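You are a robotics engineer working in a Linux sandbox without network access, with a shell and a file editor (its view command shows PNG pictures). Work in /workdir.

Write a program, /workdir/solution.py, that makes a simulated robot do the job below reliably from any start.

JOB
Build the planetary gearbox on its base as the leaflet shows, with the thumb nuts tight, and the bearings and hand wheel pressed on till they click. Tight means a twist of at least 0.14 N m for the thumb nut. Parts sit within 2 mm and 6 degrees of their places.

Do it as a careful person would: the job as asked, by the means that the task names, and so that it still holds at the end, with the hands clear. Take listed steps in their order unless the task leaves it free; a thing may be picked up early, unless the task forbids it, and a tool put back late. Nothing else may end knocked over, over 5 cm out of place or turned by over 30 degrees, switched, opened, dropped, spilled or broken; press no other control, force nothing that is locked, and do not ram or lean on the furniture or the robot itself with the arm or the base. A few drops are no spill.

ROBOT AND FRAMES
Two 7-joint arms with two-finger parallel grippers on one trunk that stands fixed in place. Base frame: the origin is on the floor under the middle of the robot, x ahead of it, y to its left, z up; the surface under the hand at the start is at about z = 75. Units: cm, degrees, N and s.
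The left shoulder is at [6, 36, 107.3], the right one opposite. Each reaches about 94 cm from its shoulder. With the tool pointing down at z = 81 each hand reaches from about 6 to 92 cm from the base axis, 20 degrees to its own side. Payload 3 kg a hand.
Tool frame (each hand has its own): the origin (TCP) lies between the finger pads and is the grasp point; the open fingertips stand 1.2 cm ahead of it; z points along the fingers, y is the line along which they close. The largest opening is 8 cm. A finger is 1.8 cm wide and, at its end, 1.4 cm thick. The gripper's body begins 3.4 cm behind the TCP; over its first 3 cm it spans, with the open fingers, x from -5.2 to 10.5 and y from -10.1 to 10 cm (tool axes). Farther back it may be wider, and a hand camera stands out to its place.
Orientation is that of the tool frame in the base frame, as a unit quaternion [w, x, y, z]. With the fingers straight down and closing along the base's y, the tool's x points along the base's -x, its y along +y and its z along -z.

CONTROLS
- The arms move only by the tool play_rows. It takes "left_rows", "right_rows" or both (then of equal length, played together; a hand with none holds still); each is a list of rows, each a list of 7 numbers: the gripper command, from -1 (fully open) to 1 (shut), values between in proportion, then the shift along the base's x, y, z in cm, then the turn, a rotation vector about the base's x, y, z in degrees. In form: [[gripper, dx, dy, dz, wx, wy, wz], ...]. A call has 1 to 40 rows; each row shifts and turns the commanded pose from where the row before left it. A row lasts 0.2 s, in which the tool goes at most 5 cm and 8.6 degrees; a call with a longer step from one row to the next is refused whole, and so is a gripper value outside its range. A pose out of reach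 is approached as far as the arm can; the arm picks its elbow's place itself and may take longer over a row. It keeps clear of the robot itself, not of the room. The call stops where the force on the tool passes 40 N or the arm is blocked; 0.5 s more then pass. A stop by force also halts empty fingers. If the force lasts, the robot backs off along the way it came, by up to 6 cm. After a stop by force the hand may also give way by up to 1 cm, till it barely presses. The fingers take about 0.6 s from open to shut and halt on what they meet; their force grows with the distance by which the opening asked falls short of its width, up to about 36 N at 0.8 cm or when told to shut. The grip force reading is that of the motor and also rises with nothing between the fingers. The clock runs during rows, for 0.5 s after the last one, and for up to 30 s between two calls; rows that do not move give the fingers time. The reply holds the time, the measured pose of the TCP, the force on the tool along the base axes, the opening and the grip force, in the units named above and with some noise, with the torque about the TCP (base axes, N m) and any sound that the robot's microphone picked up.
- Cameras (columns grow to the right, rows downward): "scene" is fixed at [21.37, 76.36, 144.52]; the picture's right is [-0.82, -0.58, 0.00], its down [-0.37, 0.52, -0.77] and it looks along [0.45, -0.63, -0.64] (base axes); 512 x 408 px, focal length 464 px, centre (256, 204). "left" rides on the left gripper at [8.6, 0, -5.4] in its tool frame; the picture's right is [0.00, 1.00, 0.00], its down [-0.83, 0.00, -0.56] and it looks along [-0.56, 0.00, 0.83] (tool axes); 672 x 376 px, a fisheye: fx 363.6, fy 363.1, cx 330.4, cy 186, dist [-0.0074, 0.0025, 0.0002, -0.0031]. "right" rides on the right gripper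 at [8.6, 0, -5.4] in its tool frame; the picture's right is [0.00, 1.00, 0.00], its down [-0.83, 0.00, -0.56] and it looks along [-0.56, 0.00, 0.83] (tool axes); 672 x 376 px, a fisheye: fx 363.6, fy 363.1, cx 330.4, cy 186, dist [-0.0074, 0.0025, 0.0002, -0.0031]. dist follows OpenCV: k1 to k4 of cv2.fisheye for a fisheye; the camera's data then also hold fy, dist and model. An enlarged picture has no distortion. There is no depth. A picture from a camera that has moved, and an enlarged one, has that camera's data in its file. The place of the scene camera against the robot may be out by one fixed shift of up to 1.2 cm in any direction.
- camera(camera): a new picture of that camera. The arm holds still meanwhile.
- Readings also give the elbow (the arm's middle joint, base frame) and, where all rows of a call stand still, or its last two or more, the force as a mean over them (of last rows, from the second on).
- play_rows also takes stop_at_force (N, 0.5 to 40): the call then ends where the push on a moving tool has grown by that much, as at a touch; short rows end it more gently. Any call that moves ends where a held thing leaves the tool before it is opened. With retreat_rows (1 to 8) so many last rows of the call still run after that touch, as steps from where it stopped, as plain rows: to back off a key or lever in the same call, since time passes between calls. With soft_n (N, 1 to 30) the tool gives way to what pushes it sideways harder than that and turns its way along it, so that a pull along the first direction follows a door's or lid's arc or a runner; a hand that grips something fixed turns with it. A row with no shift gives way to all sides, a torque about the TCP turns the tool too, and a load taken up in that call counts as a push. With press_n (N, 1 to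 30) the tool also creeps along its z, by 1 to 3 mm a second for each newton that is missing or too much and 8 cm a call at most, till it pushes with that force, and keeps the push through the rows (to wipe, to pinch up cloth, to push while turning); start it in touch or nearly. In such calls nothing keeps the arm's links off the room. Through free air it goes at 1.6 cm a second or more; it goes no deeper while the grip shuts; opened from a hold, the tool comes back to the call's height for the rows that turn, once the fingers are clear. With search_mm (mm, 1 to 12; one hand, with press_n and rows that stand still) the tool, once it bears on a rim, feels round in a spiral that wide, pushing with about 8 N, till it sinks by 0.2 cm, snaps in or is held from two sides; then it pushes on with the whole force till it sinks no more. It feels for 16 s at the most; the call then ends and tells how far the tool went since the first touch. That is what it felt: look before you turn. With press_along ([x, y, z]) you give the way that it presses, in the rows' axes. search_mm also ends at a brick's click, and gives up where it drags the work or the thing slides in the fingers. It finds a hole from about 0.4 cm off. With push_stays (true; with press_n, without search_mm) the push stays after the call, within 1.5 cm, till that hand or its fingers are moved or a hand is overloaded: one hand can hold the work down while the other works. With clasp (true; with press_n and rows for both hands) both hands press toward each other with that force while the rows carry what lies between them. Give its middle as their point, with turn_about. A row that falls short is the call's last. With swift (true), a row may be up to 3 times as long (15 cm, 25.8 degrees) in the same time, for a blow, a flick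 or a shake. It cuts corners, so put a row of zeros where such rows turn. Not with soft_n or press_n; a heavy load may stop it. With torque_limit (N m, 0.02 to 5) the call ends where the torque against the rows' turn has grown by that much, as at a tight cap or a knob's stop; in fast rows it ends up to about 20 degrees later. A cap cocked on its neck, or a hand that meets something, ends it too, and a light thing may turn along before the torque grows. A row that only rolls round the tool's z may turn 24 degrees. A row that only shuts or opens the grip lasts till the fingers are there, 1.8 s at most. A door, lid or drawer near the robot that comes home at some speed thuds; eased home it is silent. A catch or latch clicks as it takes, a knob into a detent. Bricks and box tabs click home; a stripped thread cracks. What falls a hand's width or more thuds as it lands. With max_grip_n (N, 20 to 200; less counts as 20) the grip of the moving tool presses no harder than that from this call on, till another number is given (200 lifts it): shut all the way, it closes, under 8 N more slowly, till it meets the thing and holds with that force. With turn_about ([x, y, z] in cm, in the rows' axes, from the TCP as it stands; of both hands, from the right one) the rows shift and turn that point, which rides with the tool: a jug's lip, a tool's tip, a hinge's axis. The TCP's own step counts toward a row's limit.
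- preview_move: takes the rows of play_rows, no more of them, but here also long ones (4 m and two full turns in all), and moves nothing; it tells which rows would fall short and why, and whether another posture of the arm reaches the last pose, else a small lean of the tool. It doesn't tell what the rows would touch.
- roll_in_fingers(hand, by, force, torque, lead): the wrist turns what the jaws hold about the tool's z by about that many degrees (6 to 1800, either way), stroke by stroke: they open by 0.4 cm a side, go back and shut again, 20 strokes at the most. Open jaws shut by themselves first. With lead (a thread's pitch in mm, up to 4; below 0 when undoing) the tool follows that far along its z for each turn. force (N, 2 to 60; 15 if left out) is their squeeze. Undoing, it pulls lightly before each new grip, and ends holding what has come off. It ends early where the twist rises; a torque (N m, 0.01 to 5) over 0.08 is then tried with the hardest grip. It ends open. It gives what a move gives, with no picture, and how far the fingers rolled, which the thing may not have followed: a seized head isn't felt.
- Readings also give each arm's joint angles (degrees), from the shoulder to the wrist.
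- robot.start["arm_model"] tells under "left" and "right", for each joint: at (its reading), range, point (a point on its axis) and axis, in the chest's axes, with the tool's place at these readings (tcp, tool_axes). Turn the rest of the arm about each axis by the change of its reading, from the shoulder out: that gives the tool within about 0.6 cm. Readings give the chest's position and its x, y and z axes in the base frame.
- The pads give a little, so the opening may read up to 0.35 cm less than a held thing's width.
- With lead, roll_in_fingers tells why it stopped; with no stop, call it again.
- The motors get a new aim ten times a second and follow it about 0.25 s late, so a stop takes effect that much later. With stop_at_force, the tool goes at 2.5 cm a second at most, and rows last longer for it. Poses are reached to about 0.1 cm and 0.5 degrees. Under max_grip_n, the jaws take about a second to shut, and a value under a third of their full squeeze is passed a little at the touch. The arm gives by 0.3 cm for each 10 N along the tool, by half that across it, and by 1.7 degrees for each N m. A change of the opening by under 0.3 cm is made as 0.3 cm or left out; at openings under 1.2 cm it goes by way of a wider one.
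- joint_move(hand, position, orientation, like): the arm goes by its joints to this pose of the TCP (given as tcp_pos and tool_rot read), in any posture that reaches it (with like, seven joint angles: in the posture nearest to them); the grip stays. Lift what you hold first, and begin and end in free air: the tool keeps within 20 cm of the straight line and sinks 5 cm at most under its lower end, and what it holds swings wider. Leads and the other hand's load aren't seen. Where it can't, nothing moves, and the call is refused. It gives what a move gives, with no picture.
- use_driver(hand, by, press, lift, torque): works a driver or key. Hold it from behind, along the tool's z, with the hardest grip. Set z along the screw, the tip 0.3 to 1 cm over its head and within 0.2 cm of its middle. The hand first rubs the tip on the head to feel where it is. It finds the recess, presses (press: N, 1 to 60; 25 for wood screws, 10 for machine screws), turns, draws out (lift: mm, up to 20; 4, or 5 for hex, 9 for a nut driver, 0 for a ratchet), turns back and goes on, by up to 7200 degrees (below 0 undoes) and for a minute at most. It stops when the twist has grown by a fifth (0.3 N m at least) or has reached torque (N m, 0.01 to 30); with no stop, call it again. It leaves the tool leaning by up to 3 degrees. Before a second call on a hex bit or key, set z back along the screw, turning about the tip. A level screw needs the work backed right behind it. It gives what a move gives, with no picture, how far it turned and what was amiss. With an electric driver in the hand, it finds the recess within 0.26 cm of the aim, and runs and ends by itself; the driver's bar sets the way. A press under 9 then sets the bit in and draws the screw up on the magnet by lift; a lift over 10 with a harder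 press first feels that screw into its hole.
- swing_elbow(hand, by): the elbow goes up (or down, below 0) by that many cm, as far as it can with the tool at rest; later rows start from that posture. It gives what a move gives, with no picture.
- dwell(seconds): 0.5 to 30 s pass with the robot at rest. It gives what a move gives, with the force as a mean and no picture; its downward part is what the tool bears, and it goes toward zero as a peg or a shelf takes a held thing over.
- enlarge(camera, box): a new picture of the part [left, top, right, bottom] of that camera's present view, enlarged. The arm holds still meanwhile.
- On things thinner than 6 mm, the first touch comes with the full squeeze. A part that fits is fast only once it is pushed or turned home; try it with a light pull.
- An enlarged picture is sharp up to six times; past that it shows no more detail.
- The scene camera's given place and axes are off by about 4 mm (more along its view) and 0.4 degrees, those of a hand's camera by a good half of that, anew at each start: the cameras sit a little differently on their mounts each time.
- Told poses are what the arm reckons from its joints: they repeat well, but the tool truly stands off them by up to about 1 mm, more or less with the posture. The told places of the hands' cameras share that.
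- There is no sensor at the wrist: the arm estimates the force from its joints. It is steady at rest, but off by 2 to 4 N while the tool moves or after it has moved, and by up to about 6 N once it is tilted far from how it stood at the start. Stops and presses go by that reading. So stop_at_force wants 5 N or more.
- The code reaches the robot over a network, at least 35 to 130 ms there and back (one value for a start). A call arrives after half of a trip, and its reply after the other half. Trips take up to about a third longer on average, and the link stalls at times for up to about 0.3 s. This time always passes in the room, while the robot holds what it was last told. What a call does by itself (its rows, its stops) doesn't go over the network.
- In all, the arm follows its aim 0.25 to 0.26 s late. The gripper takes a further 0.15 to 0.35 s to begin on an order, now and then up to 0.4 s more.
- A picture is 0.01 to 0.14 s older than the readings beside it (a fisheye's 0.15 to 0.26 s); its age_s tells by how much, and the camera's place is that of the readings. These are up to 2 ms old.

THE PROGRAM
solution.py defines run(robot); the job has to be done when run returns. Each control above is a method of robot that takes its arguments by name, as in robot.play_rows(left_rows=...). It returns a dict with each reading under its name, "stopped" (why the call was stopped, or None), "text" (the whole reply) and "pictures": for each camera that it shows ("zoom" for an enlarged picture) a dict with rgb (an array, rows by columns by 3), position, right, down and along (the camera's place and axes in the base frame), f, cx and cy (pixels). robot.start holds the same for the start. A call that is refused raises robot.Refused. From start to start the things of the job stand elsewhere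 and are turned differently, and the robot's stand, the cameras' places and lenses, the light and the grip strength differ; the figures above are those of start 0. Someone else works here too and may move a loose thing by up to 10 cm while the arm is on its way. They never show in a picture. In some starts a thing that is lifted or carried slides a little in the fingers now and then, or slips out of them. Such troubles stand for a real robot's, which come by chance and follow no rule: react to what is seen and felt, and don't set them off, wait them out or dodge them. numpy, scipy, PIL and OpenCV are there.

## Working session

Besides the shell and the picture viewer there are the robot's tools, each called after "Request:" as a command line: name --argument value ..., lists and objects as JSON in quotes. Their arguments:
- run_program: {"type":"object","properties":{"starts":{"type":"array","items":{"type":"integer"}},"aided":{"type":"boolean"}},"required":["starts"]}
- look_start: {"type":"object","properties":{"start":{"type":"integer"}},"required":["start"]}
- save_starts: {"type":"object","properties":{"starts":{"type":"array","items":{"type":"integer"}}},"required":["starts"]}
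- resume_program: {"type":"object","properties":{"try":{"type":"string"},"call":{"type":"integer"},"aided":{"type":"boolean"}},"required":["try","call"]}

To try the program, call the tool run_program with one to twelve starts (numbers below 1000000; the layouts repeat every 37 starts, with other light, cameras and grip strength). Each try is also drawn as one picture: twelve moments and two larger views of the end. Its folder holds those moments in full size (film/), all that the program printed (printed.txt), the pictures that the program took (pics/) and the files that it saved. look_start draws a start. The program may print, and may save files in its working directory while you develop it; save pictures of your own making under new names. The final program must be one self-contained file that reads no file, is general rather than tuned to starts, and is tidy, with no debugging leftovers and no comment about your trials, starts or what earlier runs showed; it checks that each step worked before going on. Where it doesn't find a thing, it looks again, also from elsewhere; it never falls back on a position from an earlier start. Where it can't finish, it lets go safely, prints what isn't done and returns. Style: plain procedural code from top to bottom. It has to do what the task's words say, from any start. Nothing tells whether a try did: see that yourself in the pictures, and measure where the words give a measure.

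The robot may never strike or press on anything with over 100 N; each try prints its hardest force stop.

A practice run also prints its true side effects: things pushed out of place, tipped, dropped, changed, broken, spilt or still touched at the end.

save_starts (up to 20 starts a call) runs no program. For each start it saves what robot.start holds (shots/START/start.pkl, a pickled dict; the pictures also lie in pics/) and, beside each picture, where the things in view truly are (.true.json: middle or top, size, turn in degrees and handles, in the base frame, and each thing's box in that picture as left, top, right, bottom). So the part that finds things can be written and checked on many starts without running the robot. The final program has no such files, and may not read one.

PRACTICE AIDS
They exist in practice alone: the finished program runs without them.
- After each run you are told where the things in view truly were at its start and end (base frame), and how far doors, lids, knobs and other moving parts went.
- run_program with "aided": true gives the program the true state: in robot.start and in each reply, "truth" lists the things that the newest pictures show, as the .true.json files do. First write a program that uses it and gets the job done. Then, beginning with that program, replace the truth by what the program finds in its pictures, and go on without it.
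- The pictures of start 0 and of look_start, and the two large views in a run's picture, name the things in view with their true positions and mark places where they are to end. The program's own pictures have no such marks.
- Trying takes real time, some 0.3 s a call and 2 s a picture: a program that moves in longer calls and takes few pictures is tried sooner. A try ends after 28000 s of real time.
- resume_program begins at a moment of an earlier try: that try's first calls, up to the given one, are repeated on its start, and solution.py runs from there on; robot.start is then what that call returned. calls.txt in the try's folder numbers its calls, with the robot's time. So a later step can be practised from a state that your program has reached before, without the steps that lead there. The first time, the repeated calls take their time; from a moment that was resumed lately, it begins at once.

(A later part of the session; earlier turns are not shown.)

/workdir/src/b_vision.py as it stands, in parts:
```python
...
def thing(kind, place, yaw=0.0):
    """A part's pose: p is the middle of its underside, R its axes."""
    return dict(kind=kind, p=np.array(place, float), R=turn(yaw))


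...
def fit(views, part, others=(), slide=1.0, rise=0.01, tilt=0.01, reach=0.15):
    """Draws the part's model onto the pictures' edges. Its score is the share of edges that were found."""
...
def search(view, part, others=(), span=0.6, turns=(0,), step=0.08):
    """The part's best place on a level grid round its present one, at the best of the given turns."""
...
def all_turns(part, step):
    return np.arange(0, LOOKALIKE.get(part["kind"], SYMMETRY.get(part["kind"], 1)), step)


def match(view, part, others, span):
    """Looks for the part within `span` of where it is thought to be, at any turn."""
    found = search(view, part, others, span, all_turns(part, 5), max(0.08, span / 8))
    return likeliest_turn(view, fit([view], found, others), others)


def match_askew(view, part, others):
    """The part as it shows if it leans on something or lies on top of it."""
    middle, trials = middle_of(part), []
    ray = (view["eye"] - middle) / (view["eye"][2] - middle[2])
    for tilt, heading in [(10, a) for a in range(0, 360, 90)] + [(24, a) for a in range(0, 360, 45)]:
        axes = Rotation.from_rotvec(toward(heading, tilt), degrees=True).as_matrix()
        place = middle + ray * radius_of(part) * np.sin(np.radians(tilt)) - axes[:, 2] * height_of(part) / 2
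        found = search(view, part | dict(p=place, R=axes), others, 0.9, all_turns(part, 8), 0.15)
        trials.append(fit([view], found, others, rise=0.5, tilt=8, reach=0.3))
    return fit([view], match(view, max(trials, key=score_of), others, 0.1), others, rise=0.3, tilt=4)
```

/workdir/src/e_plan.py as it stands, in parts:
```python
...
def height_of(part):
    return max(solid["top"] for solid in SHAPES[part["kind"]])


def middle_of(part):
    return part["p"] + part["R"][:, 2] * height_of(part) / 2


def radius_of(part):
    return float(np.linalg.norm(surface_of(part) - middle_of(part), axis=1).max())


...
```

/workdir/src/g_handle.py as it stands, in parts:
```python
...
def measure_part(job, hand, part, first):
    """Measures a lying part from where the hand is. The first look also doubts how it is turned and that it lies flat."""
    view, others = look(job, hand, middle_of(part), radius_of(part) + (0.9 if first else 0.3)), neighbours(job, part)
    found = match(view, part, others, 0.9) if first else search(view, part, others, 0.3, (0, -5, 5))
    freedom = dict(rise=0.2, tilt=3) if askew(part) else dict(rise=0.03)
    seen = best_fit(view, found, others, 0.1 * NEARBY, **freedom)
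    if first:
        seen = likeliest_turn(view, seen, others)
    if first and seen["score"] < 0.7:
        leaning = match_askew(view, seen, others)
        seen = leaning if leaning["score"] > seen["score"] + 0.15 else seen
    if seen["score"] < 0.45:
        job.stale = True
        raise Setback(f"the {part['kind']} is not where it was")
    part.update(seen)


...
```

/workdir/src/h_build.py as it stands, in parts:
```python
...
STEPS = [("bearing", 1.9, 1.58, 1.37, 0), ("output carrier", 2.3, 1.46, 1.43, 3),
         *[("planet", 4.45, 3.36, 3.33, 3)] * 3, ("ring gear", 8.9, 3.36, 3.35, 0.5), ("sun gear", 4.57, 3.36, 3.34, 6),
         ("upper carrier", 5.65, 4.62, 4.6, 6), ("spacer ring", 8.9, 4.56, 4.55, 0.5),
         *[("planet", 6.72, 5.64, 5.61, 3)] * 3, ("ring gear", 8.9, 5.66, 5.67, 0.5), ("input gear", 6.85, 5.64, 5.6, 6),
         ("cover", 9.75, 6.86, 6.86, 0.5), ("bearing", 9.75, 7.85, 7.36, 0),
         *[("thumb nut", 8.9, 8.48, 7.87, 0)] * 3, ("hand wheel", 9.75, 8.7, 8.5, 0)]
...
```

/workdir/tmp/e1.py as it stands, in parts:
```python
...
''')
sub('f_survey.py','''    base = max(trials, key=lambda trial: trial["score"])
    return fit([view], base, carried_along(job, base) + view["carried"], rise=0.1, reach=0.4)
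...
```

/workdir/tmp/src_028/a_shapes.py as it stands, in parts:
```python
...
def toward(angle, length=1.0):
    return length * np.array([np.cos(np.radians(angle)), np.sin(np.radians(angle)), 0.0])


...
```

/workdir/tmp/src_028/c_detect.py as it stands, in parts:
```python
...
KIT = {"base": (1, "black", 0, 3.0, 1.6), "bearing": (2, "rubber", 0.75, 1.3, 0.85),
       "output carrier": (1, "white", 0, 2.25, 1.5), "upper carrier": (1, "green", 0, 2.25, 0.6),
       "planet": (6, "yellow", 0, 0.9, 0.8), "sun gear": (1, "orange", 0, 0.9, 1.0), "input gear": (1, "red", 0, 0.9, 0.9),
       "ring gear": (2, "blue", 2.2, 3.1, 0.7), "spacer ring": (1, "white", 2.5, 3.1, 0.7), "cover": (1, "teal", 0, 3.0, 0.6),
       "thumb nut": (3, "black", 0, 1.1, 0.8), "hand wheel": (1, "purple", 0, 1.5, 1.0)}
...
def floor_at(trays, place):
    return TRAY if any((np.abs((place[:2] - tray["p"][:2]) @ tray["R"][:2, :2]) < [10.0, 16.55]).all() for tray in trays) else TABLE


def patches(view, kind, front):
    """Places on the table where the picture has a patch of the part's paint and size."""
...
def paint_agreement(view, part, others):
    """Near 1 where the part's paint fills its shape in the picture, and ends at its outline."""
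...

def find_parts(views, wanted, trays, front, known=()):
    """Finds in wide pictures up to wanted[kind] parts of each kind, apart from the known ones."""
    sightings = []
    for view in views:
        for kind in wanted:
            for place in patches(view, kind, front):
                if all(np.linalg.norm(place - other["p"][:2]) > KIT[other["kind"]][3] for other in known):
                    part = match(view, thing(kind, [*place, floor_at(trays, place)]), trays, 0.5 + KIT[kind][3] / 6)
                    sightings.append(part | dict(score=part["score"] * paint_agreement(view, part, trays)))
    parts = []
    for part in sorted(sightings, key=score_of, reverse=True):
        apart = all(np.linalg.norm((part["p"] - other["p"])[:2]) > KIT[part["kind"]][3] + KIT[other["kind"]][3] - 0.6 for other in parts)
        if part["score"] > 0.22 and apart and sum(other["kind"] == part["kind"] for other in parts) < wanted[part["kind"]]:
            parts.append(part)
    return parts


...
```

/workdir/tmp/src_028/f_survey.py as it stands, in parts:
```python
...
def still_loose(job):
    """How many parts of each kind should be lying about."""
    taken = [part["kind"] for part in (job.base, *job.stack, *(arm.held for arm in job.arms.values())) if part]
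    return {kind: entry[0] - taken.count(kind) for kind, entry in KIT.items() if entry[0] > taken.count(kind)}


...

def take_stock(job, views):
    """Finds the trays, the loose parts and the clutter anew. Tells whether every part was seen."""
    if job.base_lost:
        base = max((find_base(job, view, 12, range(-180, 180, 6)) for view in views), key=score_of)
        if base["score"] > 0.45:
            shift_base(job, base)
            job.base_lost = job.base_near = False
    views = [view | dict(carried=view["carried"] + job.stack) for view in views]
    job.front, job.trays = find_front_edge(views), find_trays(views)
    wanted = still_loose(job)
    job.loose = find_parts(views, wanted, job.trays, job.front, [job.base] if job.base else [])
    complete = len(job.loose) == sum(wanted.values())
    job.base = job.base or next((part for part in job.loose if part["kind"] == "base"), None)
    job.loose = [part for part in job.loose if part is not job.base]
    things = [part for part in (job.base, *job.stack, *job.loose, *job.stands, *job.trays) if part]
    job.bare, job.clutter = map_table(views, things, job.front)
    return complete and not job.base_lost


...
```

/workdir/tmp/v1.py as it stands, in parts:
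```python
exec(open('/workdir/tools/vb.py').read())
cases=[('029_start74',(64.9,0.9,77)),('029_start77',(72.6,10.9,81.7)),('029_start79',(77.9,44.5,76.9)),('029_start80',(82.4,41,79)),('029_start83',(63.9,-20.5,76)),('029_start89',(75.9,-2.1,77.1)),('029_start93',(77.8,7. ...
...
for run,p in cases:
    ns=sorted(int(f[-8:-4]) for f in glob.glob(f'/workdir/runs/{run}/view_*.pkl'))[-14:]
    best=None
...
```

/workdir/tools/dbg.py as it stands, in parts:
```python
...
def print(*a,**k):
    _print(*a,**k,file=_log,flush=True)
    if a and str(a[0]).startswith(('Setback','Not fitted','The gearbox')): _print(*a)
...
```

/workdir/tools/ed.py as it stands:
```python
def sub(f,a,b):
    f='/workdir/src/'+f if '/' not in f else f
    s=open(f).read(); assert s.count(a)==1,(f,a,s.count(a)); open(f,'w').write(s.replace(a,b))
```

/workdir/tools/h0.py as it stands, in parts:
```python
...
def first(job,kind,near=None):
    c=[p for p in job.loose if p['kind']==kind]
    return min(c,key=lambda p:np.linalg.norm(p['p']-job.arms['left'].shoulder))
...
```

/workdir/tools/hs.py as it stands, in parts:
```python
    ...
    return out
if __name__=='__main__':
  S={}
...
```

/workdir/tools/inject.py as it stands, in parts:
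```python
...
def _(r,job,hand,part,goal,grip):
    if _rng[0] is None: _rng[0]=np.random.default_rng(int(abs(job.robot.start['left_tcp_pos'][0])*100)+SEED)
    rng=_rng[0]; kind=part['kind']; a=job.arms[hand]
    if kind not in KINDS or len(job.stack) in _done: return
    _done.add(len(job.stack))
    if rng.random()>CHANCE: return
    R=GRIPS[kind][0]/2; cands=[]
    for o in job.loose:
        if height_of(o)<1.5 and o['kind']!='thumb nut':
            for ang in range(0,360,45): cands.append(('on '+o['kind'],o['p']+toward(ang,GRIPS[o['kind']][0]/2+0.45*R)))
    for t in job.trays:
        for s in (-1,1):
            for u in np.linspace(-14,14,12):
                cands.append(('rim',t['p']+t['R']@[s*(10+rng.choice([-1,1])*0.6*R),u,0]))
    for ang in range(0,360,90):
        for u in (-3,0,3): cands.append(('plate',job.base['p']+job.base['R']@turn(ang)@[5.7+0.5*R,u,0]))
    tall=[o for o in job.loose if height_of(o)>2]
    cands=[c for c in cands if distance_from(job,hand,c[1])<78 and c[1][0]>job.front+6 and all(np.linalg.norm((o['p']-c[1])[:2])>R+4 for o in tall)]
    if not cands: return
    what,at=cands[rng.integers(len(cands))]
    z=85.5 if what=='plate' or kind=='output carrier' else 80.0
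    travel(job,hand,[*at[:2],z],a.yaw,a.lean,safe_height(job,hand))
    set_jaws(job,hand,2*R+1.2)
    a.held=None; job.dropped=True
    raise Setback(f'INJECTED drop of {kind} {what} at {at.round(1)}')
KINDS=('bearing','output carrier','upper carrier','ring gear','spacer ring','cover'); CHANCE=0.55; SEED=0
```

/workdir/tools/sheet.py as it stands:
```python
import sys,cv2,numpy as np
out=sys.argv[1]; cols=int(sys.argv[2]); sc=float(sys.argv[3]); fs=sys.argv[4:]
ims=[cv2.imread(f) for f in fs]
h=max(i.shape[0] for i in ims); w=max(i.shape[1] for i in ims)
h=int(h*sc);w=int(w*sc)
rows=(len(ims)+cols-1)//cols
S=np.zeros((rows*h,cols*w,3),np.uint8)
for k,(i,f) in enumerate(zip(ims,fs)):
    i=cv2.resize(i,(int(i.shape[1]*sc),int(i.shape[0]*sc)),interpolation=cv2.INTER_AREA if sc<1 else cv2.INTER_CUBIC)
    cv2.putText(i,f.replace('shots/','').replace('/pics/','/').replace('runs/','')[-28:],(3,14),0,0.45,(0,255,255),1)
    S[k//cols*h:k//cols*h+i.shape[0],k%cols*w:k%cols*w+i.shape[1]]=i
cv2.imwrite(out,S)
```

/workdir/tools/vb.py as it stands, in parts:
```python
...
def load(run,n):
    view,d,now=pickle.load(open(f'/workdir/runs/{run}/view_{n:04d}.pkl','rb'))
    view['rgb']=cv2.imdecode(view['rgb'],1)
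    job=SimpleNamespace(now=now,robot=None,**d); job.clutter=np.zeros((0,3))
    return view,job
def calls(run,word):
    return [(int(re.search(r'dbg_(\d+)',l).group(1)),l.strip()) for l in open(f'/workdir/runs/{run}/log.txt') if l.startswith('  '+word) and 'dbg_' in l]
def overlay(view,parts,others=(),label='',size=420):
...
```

```bash
cd /workdir && grep -h "SEAT upper\|SEAT output" runs/02[689]*/log.txt | awk '{print $2, $(NF-2)}' | sort | awk '{a[$1]=a[$1]" "$2} END{for(k in a) print k, a[k]}'; grep -n "upper carrier" runs/029_start93/log.txt | sed -E 's/  +/ /g' | cut -c1-170 | sed -n 8,40p; grep -h -i "located.*tilt \[ *-\?[0-9]*\.[0-9]* \+-\?[0-9]*\.[0-9]*\]" runs/029*/log.txt | awk -F'tilt' '{split($2,q,/[][ ]+/); if (q[2]^2+q[3]^2>4) print}' | sed -E 's/  +/ /g' | cut -c1-120 | head -40
```

```text
upper  0.10 0.12 0.13 0.13 0.13 0.13 0.13 0.14 0.14 0.15 0.15 0.15 0.15 0.16 0.19 0.20 0.21 0.23 0.56 0.58 0.71 0.72 0.73 0.75 0.76 0.77 0.78 0.78 0.79 0.80 0.81 0.81 0.81 0.81 0.82 0.83 0.84 0.84 0.84 0.84 0.85 0.85 0.86 0.86 0.86 0.86
output  0.11 0.11 0.11 0.11 0.12 0.12 0.12 0.12 0.12 0.13 0.14 0.14 0.14 0.16 0.16 0.17 0.17 0.17 0.18 0.18 0.18 0.18 0.18 0.18 0.19 0.21 0.21 0.21 0.22 0.23 0.23 0.23 0.23 0.23 0.23 0.24 0.24 0.25 0.25 0.27 0.29 0.30 0.83 0.84 0.85 0.87 0.87 0.88 0.88 0.89 0.89 0.89 0.89 0.89 0.90 0.90 0.90 0.90 0.90 0.90 0.90 0.91 0.91 0.92 0.92 0.92 0.92 0.93 0.93 0.93 0.93 0.94
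206:=== call 518 STEP 7 upper carrier t 946.2 real 1798 cpu 331
209: SEAT upper carrier r 0.006 a -120.8 h 5.883 yaw -144.3 tilt 0.2 s 0.15 high 1.28
212: SEAT upper carrier r 0.015 a -42.0 h 5.554 yaw -138.0 tilt 0.3 s 0.14 high 0.95
215: SEAT upper carrier r 0.016 a -68.7 h 4.675 yaw -138.3 tilt 0.2 s 0.13 high 0.08
216:Setback: the upper carrier does not sit at its place
218:=== call 529 STEP 7 upper carrier t 970.7 real 1838 cpu 338
221:=== call 545 STEP 7 upper carrier t 991.5 real 1913 cpu 368
222:pick left upper carrier [76.49 30.38 75.4 ] yaw -160.5 tilt [-0. -0.] s 0.30 -> [77. 13.8 79.6] turn=140 offset=-0.15 height=0.08 lean=0 cost=0.01 take_yaw=-20.51 put
223: located upper carrier [76.18 29.87 76.67] yaw 94.8 tilt [-26. 10.7] s 0.59 [-0.31 -0.51 1.27] -105 dbg_0550
224:Setback: the upper carrier does not lie as the grip needs it
226:=== call 552 STEP 7 upper carrier t 1038.8 real 1970 cpu 377
229:=== call 566 STEP 7 upper carrier t 1057.1 real 2086 cpu 409
230:pick left upper carrier [76.53 30.22 75.4 ] yaw 141.3 tilt [-0. -0.] s 0.24 -> [77. 13.8 79.6] turn=230 offset=-0.15 height=0.08 lean=0 cost=0.01 take_yaw=11.29 put_y
231: located upper carrier [76.21 29.95 76.83] yaw 105.7 tilt [-32.3 3.9] s 0.54 [-0.32 -0.27 1.43] -36 dbg_0571
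232:Setback: the upper carrier does not lie as the grip needs it
234:=== call 574 STEP 7 upper carrier t 1105.5 real 2124 cpu 417
235:pick left upper carrier [76.21 29.95 76.83] yaw 105.7 tilt [-32.3 3.9] s 0.54 -> [77.5 35.2 75.4] turn=250 offset=0.24 height=0.42 lean=-24 cost=0.36 take_yaw=-4.34 p
236: located upper carrier [76.22 29.93 76.8 ] yaw -166.8 tilt [-33.3 7.9] s 0.62 [ 0.01 -0.02 -0.03] 88 dbg_0577
237: located upper carrier [76.22 29.94 76.84] yaw -158.4 tilt [-36.6 10.2] s 0.69 [0. 0.01 0.04] 8 dbg_0582
238: held upper carrier [76.24 29.89 79.86] yaw -157.9 tilt [-37.5 10.6] s 0.59 moved [-0.05 -0.06 -0.02] [ 0.3 -1.4 0.1] w 4.4 dbg_0588 
240: held upper carrier [77.58 35.22 77.43] yaw 160.9 tilt [1.5 4.9] s 0.66 moved [-0.03 0.05 -0.03] [-0.2 -0.8 -0.8] w 4.4 dbg_0593 
245: set down upper carrier [77.49 35.23 75.4 ] yaw 159.9 tilt [0. 0.] s 0.00
246:pick left upper carrier [77.49 35.23 75.4 ] yaw 159.9 tilt [0. 0.] s 0.00 -> [77. 13.8 79.6] turn=230 offset=-0.15 height=0.08 lean=0 cost=0.01 take_yaw=29.93 put_yaw
247: located upper carrier [77.46 35.25 76.42] yaw 159.8 tilt [-1. -0.3] s 0.70 [-0.04 0.03 1.02] -0 dbg_0604
248: located upper carrier [77.51 35.31 76.44] yaw 159.9 tilt [-1. -0.4] s 0.63 [0.05 0.06 0.02] 0 dbg_0609
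249: held upper carrier [77.54 35.29 79.44] yaw 158.8 tilt [-0.7 -0.2] s 0.56 moved [-0.01 -0.06 0. ] [0.1 0.3 1.1] w 4.4 dbg_0615 
253: held upper carrier [76.92 13.81 85.1 ] yaw 141.9 tilt [0.5 0.5] s 0.66 moved [ 0.05 -0.02 -0.04] [-0.1 0.2 -0.2] w 4.4 dbg_0620 
255: held upper carrier [77.11 13.8 81.22] yaw 138.6 tilt [ 0.1 -0.1] s 0.65 moved [-0.05 0.03 0.04] [ 0. -0.1 3.8] w 4.4 dbg_0625 
259: held upper carrier [77.01 13.81 80.41] yaw 143.0 tilt [0.4 0.2] s 0.65 moved [ 0.03 -0.01 -0.02] [0.1 0. 0.2] w 4.4 dbg_0637 
261: held upper carrier [77.04 13.82 80.37] yaw 142.0 tilt [0.5 0.6] s 0.66 moved [ 0.02 -0.01 -0.04] [-0. 0.1 0.6] w 4.4 dbg_0641 
266: SEAT upper carrier r 0.096 a -34.5 h 4.660 yaw -134.1 tilt 0.6 s 0.58 high 0.06
 located upper carrier [78.72 50.09 76.05] yaw 164.3 tilt [ 11.4 -13.7] s 0.84 [-0.6 0.59 0.65] -122 dbg_0663
 located upper carrier [78.7 50.11 76.07] yaw 164.3 tilt [ 11.5 -13.7] s 0.84 [-0.63 0.57 0.67] -122 dbg_0703
 located upper carrier [78.7 50.05 76.04] yaw 164.3 tilt [ 11.4 -13.5] s 0.82 [ 0. -0.06 -0.02] 0 dbg_0708
 located upper carrier [78.7 50.09 76.09] yaw 164.4 tilt [ 11.7 -13.8] s 0.89 [-0.01 0.03 0.05] 0 dbg_0713
 located spacer ring [62.69 -2.63 76.8 ] yaw 109.2 tilt [-13.2 -13.1] s 0.92 [0.09 0.12 1.4 ] 2 dbg_0842
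 located spacer ring [62.7 -2.6 76.83] yaw 109.2 tilt [-14.2 -13.5] s 0.92 [0.01 0.03 0.03] 0 dbg_0847
 located output carrier [63.2 -1.15 75.51] yaw 106.4 tilt [ 0.1 29.5] s 0.92 [ 0.03 -0.97 0.11] 112 dbg_0206
 located output carrier [63.17 -1.07 75.53] yaw 106.7 tilt [-0. 29.7] s 0.93 [-0.03 0.09 0.01] 0 dbg_0213
 located output carrier [63.18 -1.01 75.52] yaw 106.9 tilt [-0. 29.7] s 0.94 [ 0.01 0.06 -0. ] 0 dbg_0218
 located bearing [74.87 27.32 76.05] yaw 7.7 tilt [ 24.6 -14.7] s 0.96 [-0.51 -0. 0.65] 8 dbg_0160
 located bearing [74.86 27.34 76.05] yaw 12.9 tilt [ 24.5 -14.7] s 0.91 [-0.01 0.01 0. ] 5 dbg_0165
 located spacer ring [76.41 18.94 76.01] yaw 0.1 tilt [ 4.9 -11.8] s 0.84 [-0.68 0.84 0.61] -2 dbg_0825
 located spacer ring [76.41 18.95 75.99] yaw 0.1 tilt [ 4.9 -11.8] s 0.85 [-0.66 0.84 0.59] -1 dbg_0866
 located spacer ring [76.42 18.96 76.03] yaw 0.1 tilt [ 5. -11.9] s 0.84 [0.01 0. 0.04] 0 dbg_0872
 located spacer ring [76.42 18.96 76.03] yaw 0.2 tilt [ 5.1 -12.3] s 0.83 [-0. 0.01 -0. ] 0 dbg_0877
 located bearing [ 63.01 -20.55 76.06] yaw -3.1 tilt [-27.3 -5.7] s 0.85 [0.37 0.41 0.66] -3 dbg_0159
 located bearing [ 62.73 -20.47 76.25] yaw -1.5 tilt [-18.1 -13.5] s 0.78 [ 0.31 -0.04 0.85] -2 dbg_0199
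 located output carrier [66.5 0.79 75.13] yaw -1.4 tilt [-11.2 20.1] s 0.96 [ 0.54 -0.34 0.13] -8 dbg_0371
 located output carrier [66.59 0.88 75.13] yaw -1.4 tilt [-11.3 20.1] s 0.93 [ 0.04 -0.04 -0.02] 0 dbg_0384
 located ring gear [ 78.16 -12.52 75.66] yaw 0.0 tilt [ 8.6 -0.2] s 0.83 [-0.32 -0.05 0.66] -1 dbg_0684
 located ring gear [ 78.2 -12.52 75.68] yaw 0.1 tilt [ 8.6 -0.2] s 0.80 [-0.27 -0.05 0.68] -0 dbg_0725
 located spacer ring [64.45 14.2 76.27] yaw 113.1 tilt [ 9.2 -10.6] s 0.88 [-0.19 -0.15 0.87] -1 dbg_0999
 located spacer ring [64.43 14.22 76.29] yaw 113.1 tilt [ 9.1 -10.6] s 0.88 [-0.09 0.02 0.89] -1 dbg_1040
 located spacer ring [64.49 14.3 76.21] yaw 113.1 tilt [ 9.3 -10.5] s 0.86 [ 0.05 0.08 -0.09] 0 dbg_1048
 located spacer ring [64.48 14.35 76.26] yaw 113.0 tilt [ 9.4 -10.5] s 0.88 [-0.01 0.05 0.05] -0 dbg_1053
 located cover [ 71.44 -34.09 75.72] yaw -5.2 tilt [ 1.7 -13.2] s 0.92 [-0.39 0.24 0.72] -114 dbg_0843
 located cover [ 71.46 -34.12 75.73] yaw -5.2 tilt [ 2. -12.6] s 0.91 [ 0.02 -0.03 0.02] 0 dbg_0848
 located cover [ 71.45 -34.09 75.7 ] yaw 114.7 tilt [ 1.8 -13.2] s 0.92 [-0.34 0.26 0.7 ] 6 dbg_0875
 located cover [ 71.47 -34.12 75.73] yaw 114.6 tilt [ 2. -12.7] s 0.92 [ 0.02 -0.03 0.03] -0 dbg_0880
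 located cover [ 71.5 -34.1 75.7] yaw 114.2 tilt [ 1.9 -12.4] s 0.93 [ 0.04 0.02 -0.04] -0 dbg_0889
 located cover [ 71.48 -34.12 75.73] yaw 114.2 tilt [ 2.2 -12.9] s 0.81 [-0.02 -0.03 0.03] 0 dbg_0894
 located output carrier [71.46 3.88 75.58] yaw 98.9 tilt [-0.4 28.7] s 0.66 [ 0.14 -0.68 0.18] 94 dbg_0219
 located output carrier [71.46 3.86 75.59] yaw 99.1 tilt [-0.7 28.3] s 0.61 [ 0.13 -0.71 0.19] 93 dbg_0240
 located output carrier [71.44 3.84 75.58] yaw 98.6 tilt [ 0.1 29.8] s 0.96 [-0.02 -0.02 -0.01] -1 dbg_0246
 located output carrier [71.44 3.84 75.59] yaw 98.7 tilt [ 0. 29.9] s 0.92 [ 0. -0. 0.01] 0 dbg_0251
 located upper carrier [76.18 29.87 76.67] yaw 94.8 tilt [-26. 10.7] s 0.59 [-0.31 -0.51 1.27] -105 dbg_0550
 located upper carrier [76.21 29.95 76.83] yaw 105.7 tilt [-32.3 3.9] s 0.54 [-0.32 -0.27 1.43] -36 dbg_0571
 located upper carrier [76.22 29.93 76.8 ] yaw -166.8 tilt [-33.3 7.9] s 0.62 [ 0.01 -0.02 -0.03] 88 dbg_0577
 located upper carrier [76.22 29.94 76.84] yaw -158.4 tilt [-36.6 10.2] s 0.69 [0. 0.01 0.04] 8 dbg_0582
 located spacer ring [71.83 0.39 76.01] yaw -0.9 tilt [ 6.3 -10.1] s 0.92 [-0.8 0.93 0.61] -0 dbg_0705
```

```bash
cd /workdir && python3 tools/sheet.py tmp/s.png 3 0.6 runs/029_start80/dbg_0371.jpg runs/029_start80/dbg_0385.jpg runs/029_start80/dbg_0403.jpg; sed -n '112,118p;140,160p' runs/029_start80/log.txt | sed -E 's/  +/ /g; s/the commanded pose.*//' | cut -c1-200; grep -n "^\(38[0-9]\) " runs/029_start80/calls.txt | cut -c1-200
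```

```text
 out r 0.014 a 49.1 h 1.434 yaw 5.0 t 0.5 s 0.92
 SEAT output carrier r 0.016 a -32.3 h 1.414 yaw 5.0 tilt 0.4 s 0.92 high -0.02
=== call 352 STEP 2 planet t 742.6 real 1657 cpu 384
pick left planet [73.49 28.27 75.4 ] yaw 34.6 tilt [-0. -0.] s 0.85 -> [76. 4.2 78.3] turn=10 offset=0.23 height=0.65 lean=7 cost=0.27 take_yaw=-155.39 put_yaw=-32.5 rooms=[0.13, 0.31]
 located planet [73.42 28.3 75.4 ] yaw 34.8 tilt [ 0. -0.] s 1.00 [-0.07 0.03 -0. ] 0 dbg_0356
 located planet [73.42 28.23 75.39] yaw 34.8 tilt [ 0. -0.] s 0.95 [-0. -0.07 -0. ] 0 dbg_0361
 held planet [73.54 28.47 78.47] yaw 53.3 tilt [0.3 0.8] s 0.79 moved [-0.29 0.06 -0.04] [ -2. 0.8 -18.4] w 1.73 dbg_0367 SLID
=== call 404 BACKOFF t 827.0 real 1800 cpu 393
=== call 407 STEP 2 planet t 831.0 real 1804 cpu 393
 held planet [80.09 21.48 77.43] yaw -20.2 tilt [0.5 0.2] s 0.93 moved [-0. 0.04 -0. ] [-0.1 -0.1 0.1] w 1.73 dbg_0411 
 set down planet [80.02 21.56 75.4 ] yaw -19.8 tilt [ 0. -0.] s 0.00
pick left planet [76.39 16.57 75.4 ] yaw 21.7 tilt [-0. 0.] s 0.72 -> [75.9 4.1 78.3] turn=10 offset=0.11 height=0.36 lean=4 cost=0.07 take_yaw=-48.25 put_yaw=-23.49 rooms=[0.42, 0.13]
 located planet [76.31 16.64 75.39] yaw 23.3 tilt [-0. 0.] s 0.99 [-0.08 0.06 -0.01] 2 dbg_0420
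 located planet [76.32 16.69 75.38] yaw 23.3 tilt [-0. 0.] s 0.98 [ 0.01 0.05 -0.01] 0 dbg_0425
 held planet [76.31 16.65 78.38] yaw 23.4 tilt [ 0.2 -0.2] s 0.91 moved [-0.02 0. 0.01] [ 0. 0.3 -0. ] w 1.76 dbg_0431 
 grip turn=10 offset=0.11 height=0.36 lean=4 cost=0.07 take_yaw=-46.68 put_yaw=-23.49 rooms=[0.44, 0.13]
 base base [74.57 4.94 74.95] yaw 87.6 tilt [0. 0.] s 0.86 [-0.01 -0.02 0.02] dbg_0435 
 out r 0.043 a 38.4 h 1.443 yaw 0.6 t 0.0 s 0.93
 held planet [75.98 4.16 85.12] yaw 46.2 tilt [ 0.2 -0.2] s 0.83 moved [-0.02 0.03 0. ] [0.1 0.1 0.3] w 1.76 dbg_0436 
 base base [74.6 4.95 74.95] yaw 87.6 tilt [0. 0.] s 0.87 [ 0.03 0.01 -0. ] dbg_0440 
 held planet [75.99 4.15 80.04] yaw 46.3 tilt [0.4 0.5] s 0.88 moved [-0.03 0. -0.02] [-0. -0. -0.2] w 1.76 dbg_0441 
 approach [-0.037 0.02 1.314] F [ 2. -0.3 0.2]
 inserted [-0.006 -0.007 -0.036] F [0.4 0. 1. ]
 base base [74.59 4.94 74.96] yaw 87.5 tilt [0. 0.] s 0.86 [-0.01 -0. 0.01] dbg_0457 
 out r 0.045 a 51.5 h 1.446 yaw 0.2 t 0.0 s 0.92 | pla r 1.609 a -119.3 h 3.321 yaw -0.9 t 0.5 s 0.91
 SEAT planet r 1.589 a -119.3 h 3.353 yaw -0.9 tilt 0.1 s 0.91 high 0.02
=== call 457 STEP 3 planet t 892.4 real 1890 cpu 399
pick left planet [80.02 21.56 75.4 ] yaw -19.8 tilt [ 0. -0.] s 0.00 -> [74.6 6.6 78.3] turn=30 offset=-0.11 height=0.36 lean=-4 cost=0.07 take_yaw=-29.83 put_yaw=-82.85 rooms=[1.85, 0.1]
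380:380 790.6 s dwell
381:381 791.3 s play_rows
382:382 792.3 s play_rows
383:383 793.3 s dwell
384:384 797.4 s play_rows
385:385 797.4 s enlarge
386:386 798.5 s play_rows
387:387 803.9 s play_rows
388:388 805.0 s play_rows
389:389 805.1 s enlarge
```

View /workdir/tmp/s.png

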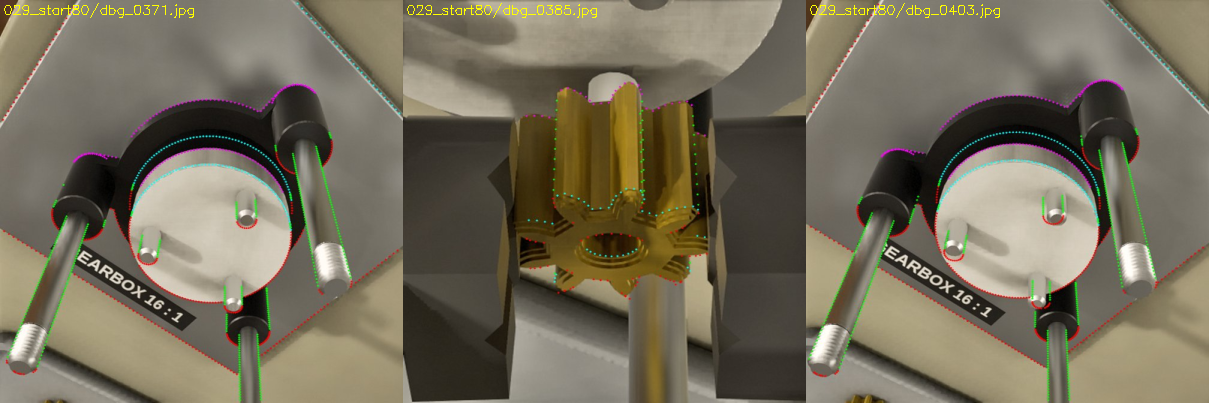

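```bash
cd /workdir && python3 - <<'EOF'
exec(open('tools/ed.py').read())
sub('b_vision.py','''def match_askew(view, part, others):
    """The part as it shows if it leans on something or lies on top of it."""
    middle, trials = middle_of(part), []
    ray = (view["eye"] - middle) / (view["eye"][2] - middle[2])
    for tilt, heading in [(10, a) for a in range(0, 360, 90)] + [(24, a) for a in range(0, 360, 45)]:
        axes = Rotation.from_rotvec(toward(heading, tilt), degrees=True).as_matrix()
        place = middle + ray * radius_of(part) * np.sin(np.radians(tilt)) - axes[:, 2] * height_of(part) / 2
        found = search(view, part | dict(p=place, R=axes), others, 0.9, all_turns(part, 8), 0.15)
        trials.append(fit([view], found, others, rise=0.5, tilt=8, reach=0.3))
    return''','''def match_askew(view, part, others, span):
    """The part as it shows if it leans on something or lies on top of it."""
    middle, trials = middle_of(part), []
    ray = (view["eye"] - middle) / (view["eye"][2] - middle[2])
    for tilt, heading in [(0, 0)] + [(12, a) for a in range(0, 360, 90)] + [(26, a) for a in range(0, 360, 45)]:
        axes = Rotation.from_rotvec(toward(heading, tilt), degrees=True).as_matrix()
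        lift = radius_of(part) * np.sin(np.radians(tilt)) if tilt else 1.0
        trial = part | dict(p=middle + ray * lift - axes[:, 2] * height_of(part) / 2, R=axes)
        found = search(view, trial, others, span, all_turns(part, 8), 0.15)
        trials.append(fit([view], found, others, rise=0.5, tilt=8, reach=0.3))
    return''')
sub('g_handle.py','match_askew(view, seen, others)','match_askew(view, seen, others, 0.9)')
EOF
cat > tmp/t5.py <<'EOF'
exec(open('/workdir/tools/vb.py').read())
import time
def surveys(run):
    """(first call, last call, drop text) of each survey that follows a drop"""
    out=[]; last=0; drop=None
    for l in open(f'/workdir/runs/{run}/log.txt'):
        m=re.match(r'=== call (\d+)',l)
        if m:
            if out and out[-1][1] is None: out[-1][1]=int(m.group(1))
            last=int(m.group(1))
        if 'INJECTED' in l or 'slipped' in l: drop=l.strip()[9:]
        if l.startswith('stock') and drop: out.append([last,None,drop]); drop=None
    return out
def wide(run,a,b):
    ns=[n for n in sorted(int(f[-8:-4]) for f in glob.glob(f'/workdir/runs/{run}/view_*.pkl')) if a<n<=b]
    L=[load(run,n) for n in ns]; return [v for v,j in L],L[-1][1]
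if __name__=='__main__':
  for run in sys.argv[1:]:
    for a,b,drop in surveys(run):
        views,job=wide(run,a,b); views=views[:4]; kind=STEPS[len(job.stack)][0]
        print(run,a,drop)
        for i,view in enumerate(views):
            view=view|dict(carried=view['carried']+job.stack); o=[]
            for place in patches(view,kind,job.front)[:4]:
                p=match(view,thing(kind,[*place,floor_at(job.trays,place)]),job.trays,0.5+KIT[kind][3]/6)
                o.append('%.0f,%.0f %.2f*%.2f'%(*place,p['score'],paint_agreement(view,p,job.trays)))
            if o: print('    ',i,' | '.join(o))
EOF
(python3 tmp/t5.py 029_start79 029_start93 > tmp/a.txt &  python3 tmp/t5.py 029_start83 029_start89 > tmp/b.txt; wait); cat tmp/a.txt tmp/b.txt | cut -c1-150
```

```text
029_start79 120 INJECTED drop of bearing on ring gear at [79.1 27.7 75.4]
     0 67,39 0.31*0.67 | 82,28 0.30*0.12 | 71,5 0.24*0.47 | 79,28 0.40*0.28
     1 67,39 0.26*0.65 | 67,44 0.34*0.58 | 82,28 0.37*0.09 | 88,64 0.34*0.28
     2 93,-18 0.20*0.05 | 85,-17 0.36*0.45 | 90,-17 0.31*0.16 | 82,-13 0.21*0.18
     3 66,-26 0.89*0.82 | 96,-48 0.25*0.37 | 66,-41 0.36*0.48 | 82,-13 0.23*0.20
029_start79 251 INJECTED drop of output carrier on spacer ring at [76.3 44.8 75.4]
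     0 85,44 0.14*0.45 | 84,33 0.19*0.40 | 86,27 0.00*0.30
     1 78,44 0.44*0.68 | 92,41 0.09*0.41 | 71,42 0.21*0.34
     2 71,8 0.23*0.56 | 77,8 0.36*0.23 | 85,18 0.15*0.11
     3 69,-36 0.27*0.35 | 93,-46 0.37*0.30 | 65,-36 0.21*0.27
029_start93 86 INJECTED drop of bearing plate at [75.5 20.1 75. ]
     0 74,26 0.92*0.91 | 90,-2 0.12*0.21 | 88,-2 0.23*0.34 | 67,4 0.21*-0.02
     1 72,49 0.34*0.65 | 72,54 0.32*0.65 | 86,55 0.20*0.35 | 80,30 0.20*0.30
     2 71,-16 0.88*0.90 | 88,-27 0.34*0.62 | 79,15 0.25*0.19 | 90,-7 0.42*0.35
     3 71,-16 0.89*0.85 | 88,-27 0.46*0.34 | 82,-13 0.39*0.13 | 86,-52 0.32*0.05
029_start93 198 INJECTED drop of output carrier on planet at [72.3  3.3 75.4]
     0 72,4 0.44*0.86 | 89,42 0.22*0.43 | 96,18 0.04*0.45
     1 96,50 0.18*-0.19 | 88,46 0.17*0.28 | 89,53 0.19*0.15
     2 82,-24 0.23*0.42 | 82,-6 0.11*0.60 | 71,4 0.44*0.76
     3 74,-15 0.23*0.47 | 63,-18 0.18*0.39 | 63,-23 0.15*0.23
029_start93 529 INJECTED drop of upper carrier plate at [78.4 21.1 75. ]
     0 77,30 0.33*0.84
     1 91,64 0.21*0.19
     3 86,-44 0.20*0.12
029_start93 684 INJECTED drop of spacer ring on planet at [72.2  0.4 75.4]
     0 90,41 0.08*0.19 | 90,32 0.10*-0.01 | 72,-0 0.62*0.85
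     1 90,52 0.12*0.08 | 88,76 0.11*0.04 | 96,49 0.17*-0.07
     2 72,0 0.54*0.65 | 81,8 0.16*0.17 | 82,-27 0.15*0.06
     3 65,-18 0.21*-0.04 | 72,-16 0.20*-0.12 | 65,-23 0.18*-0.02
029_start93 1088 INJECTED drop of ring gear on cover at [ 77.5 -26.9  75.4]
     2 78,-27 0.45*0.74
     3 78,-27 0.34*0.79 | 84,-51 0.16*0.20 | 74,-50 0.13*0.22
029_start93 1269 INJECTED drop of cover on bearing at [ 68.9 -18.1  75.4]
     2 69,-20 0.74*0.96
     3 69,-19 0.53*0.93
029_start93 1389 INJECTED drop of bearing plate at [77.8  7.4 74.9]
     0 80,0 0.47*0.42 | 72,12 0.32*0.11 | 88,-2 0.30*0.39 | 72,14 0.29*0.16
     1 72,50 0.33*0.69 | 72,54 0.31*0.66 | 86,55 0.20*0.36 | 80,30 0.27*0.30
     2 88,-27 0.39*0.40 | 72,13 0.34*0.13 | 90,-7 0.34*0.45 | 87,-7 0.17*0.27
     3 88,-27 0.43*0.35 | 66,-16 0.09*-0.00 | 68,-27 0.25*0.10 | 86,-52 0.31*0.03
029_start83 119 INJECTED drop of bearing on planet at [ 62.3 -20.7  75.4]
     0 62,32 0.84*0.95 | 62,36 0.26*0.61 | 91,42 0.26*0.21 | 77,41 0.22*0.38
     1 62,36 0.26*0.53 | 90,30 0.42*-0.00 | 63,41 0.33*0.55 | 83,59 0.23*-0.06
     2 63,-21 0.44*0.68 | 96,3 0.20*0.23 | 80,-22 0.32*0.22 | 88,-24 0.24*-0.11
     3 62,-20 0.45*0.63 | 78,-27 0.39*0.59 | 78,-22 0.20*0.17 | 78,-18 0.21*0.12
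029_start83 289 INJECTED drop of output carrier plate at [66.8  0.3 75. ]
     0 96,23 0.21*0.50 | 80,39 0.09*0.49 | 78,29 0.22*0.38
     1 81,42 0.11*0.41 | 87,69 0.12*0.37 | 66,40 0.17*0.31
     2 66,1 0.46*0.80 | 73,4 0.28*0.40 | 84,17 0.12*0.29
     3 88,-52 0.36*0.36 | 66,-35 0.22*0.02
029_start83 642 INJECTED drop of ring gear rim at [ 78.8 -12.5  75. ]
     0 70,26 0.98*0.84
     2 78,-12 0.41*0.86
     3 78,-12 0.42*0.80
029_start83 840 INJECTED drop of upper carrier plate at [66.8  0.4 74.9]
     2 64,0 0.94*0.95
029_start83 957 INJECTED drop of spacer ring on planet at [64.8 14.3 75.4]
     0 65,14 0.45*0.69 | 80,39 0.11*0.04 | 85,38 0.13*0.08
     1 83,42 0.04*0.02 | 86,65 0.10*0.07 | 88,72 0.15*0.09
     2 65,14 0.52*0.72 | 72,7 0.11*-0.01 | 86,17 0.21*0.09
     3 91,-52 0.31*0.11
029_start89 86 INJECTED drop of bearing on spacer ring at [74.4 60.5 75.4]
     0 90,-2 0.24*0.43 | 72,19 0.37*0.02 | 95,36 0.30*0.21 | 84,3 0.17*0.25
     1 65,55 0.33*0.62 | 74,60 0.48*0.31 | 65,60 0.33*0.61 | 79,61 0.19*0.34
     2 69,-7 0.96*0.85 | 67,-16 0.33*0.52 | 85,-2 0.30*0.40 | 90,-2 0.29*0.34
     3 67,-16 0.34*0.55 | 67,-22 0.18*0.28 | 96,-32 0.30*0.37 | 62,-17 0.06*-0.04
029_start89 212 INJECTED drop of output carrier on planet at [67.7  1.3 75.4]
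     0 82,35 0.12*0.34 | 77,26 0.23*0.27 | 81,1 0.25*0.31
     1 92,56 0.11*0.50 | 82,56 0.19*0.31 | 82,49 0.19*0.28
     2 76,-2 0.32*0.50 | 70,-10 0.20*0.30 | 78,16 0.19*0.50
     3 92,-32 0.41*0.40 | 70,-16 0.26*0.28
```

```bash
cd /workdir && python3 - <<'EOF'
exec(open('tools/ed.py').read())
sub('c_detect.py','''def find_parts(views, wanted, trays, front, known=()):
    """Finds in wide pictures up to wanted[kind] parts of each kind, apart from the known ones."""
    sightings = []
    for view in views:
        for kind in wanted:
            for place in patches(view, kind, front):
                if all(np.linalg.norm(place - other["p"][:2]) > KIT[other["kind"]][3] for other in known):
                    part = match(view, thing(kind, [*place, floor_at(trays, place)]), trays, 0.5 + KIT[kind][3] / 6)
                    sightings.append(part | dict(score=part["score"] * paint_agreement(view, part, trays)))
    parts = []
    for part in sorted(sightings, key=score_of, reverse=True):
''','''def sightings(views, kinds, trays, front, known):
    """All that may be a part of these kinds, apart from the known ones, each with its picture; the likeliest first."""
    found = []
    for view in views:
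        for kind in kinds:
            for place in patches(view, kind, front):
                if all(np.linalg.norm(place - other["p"][:2]) > KIT[other["kind"]][3] for other in known):
                    part = match(view, thing(kind, [*place, floor_at(trays, place)]), trays, 0.5 + KIT[kind][3] / 6)
                    found.append((part | dict(score=part["score"] * paint_agreement(view, part, trays)), view))
    return sorted(found, key=lambda pair: -pair[0]["score"])


def find_parts(views, wanted, trays, front, known):
    """Finds in wide pictures up to wanted[kind] parts of each kind that lie flat."""
    parts = []
    for part, _ in sightings(views, wanted, trays, front, known):
''')
sub('f_survey.py','''def take_stock(job, views):''','''def add_stray(job, views, kind):
    """Where a part of this kind shows badly or not at all, looks for one that has fallen and does not lie flat."""
    sure = [part for part in job.loose if part["kind"] == kind and part["score"] > 0.5]
    if len(sure) == still_loose(job).get(kind, 0):
        return
    rest_of_them = [part for part in job.loose if part["kind"] != kind] + sure
    best = dict(score=0.4)
    for part, view in sightings(views, [kind], job.trays, job.front, [job.base, *sure])[:6]:
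        others = [other for other in (job.base, *job.stack, *rest_of_them) if np.linalg.norm(other["p"] - part["p"]) < 12]
        seen = match_askew(view, part, others + job.trays, 0.9)
        best = max(best, seen | dict(score=seen["score"] * paint_agreement(view, seen, others), stray=True), key=score_of)
    if "stray" in best:
        doubtful = [part for part in job.loose if part["kind"] == kind and part["score"] <= 0.5]
        job.loose = rest_of_them + [best] + [part for part in doubtful if np.linalg.norm(part["p"] - best["p"]) > 2.5]


def take_stock(job, views):''')
EOF
cat > tmp/t6.py <<'EOF'
exec(open('/workdir/tmp/t5.py').read().split("if __name__")[0])
ims=[]
for run in sys.argv[2:]:
    for a,b,drop in surveys(run):
        views,job=wide(run,a,b); views=views[:4]; kind=STEPS[len(job.stack)][0]
        t=time.time()
        views=[view|dict(carried=view['carried']+job.stack) for view in views]
        job.loose=find_parts(views,still_loose(job),job.trays,job.front,[job.base]); t1=time.time()
        old=[(p['p'].round(1).tolist(),round(p['score'],2)) for p in job.loose if p['kind']==kind]
        add_stray(job,views,kind)
        s=[p for p in job.loose if p.get('stray')]
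        print(run,a,drop[9:50],old,'->',[(p['p'].round(1).tolist(),np.degrees(p['R'][:2,2]).round().tolist(),round(p['score'],2)) for p in s],'%.0f+%.0f s'%(t1-t,time.time()-t1),flush=True)
EOF
(python3 tmp/t6.py x 029_start79 029_start93 028_start40 028_start42 > tmp/a.txt 2>&1 &  python3 tmp/t6.py x 029_start83 029_start89 029_start74 > tmp/b.txt 2>&1; wait); cat tmp/a.txt tmp/b.txt | cut -c1-220
```

```text
Still running in the background as job /tmp/bash_jobs.1000/668c1e22cfcf (pid 8137).
```

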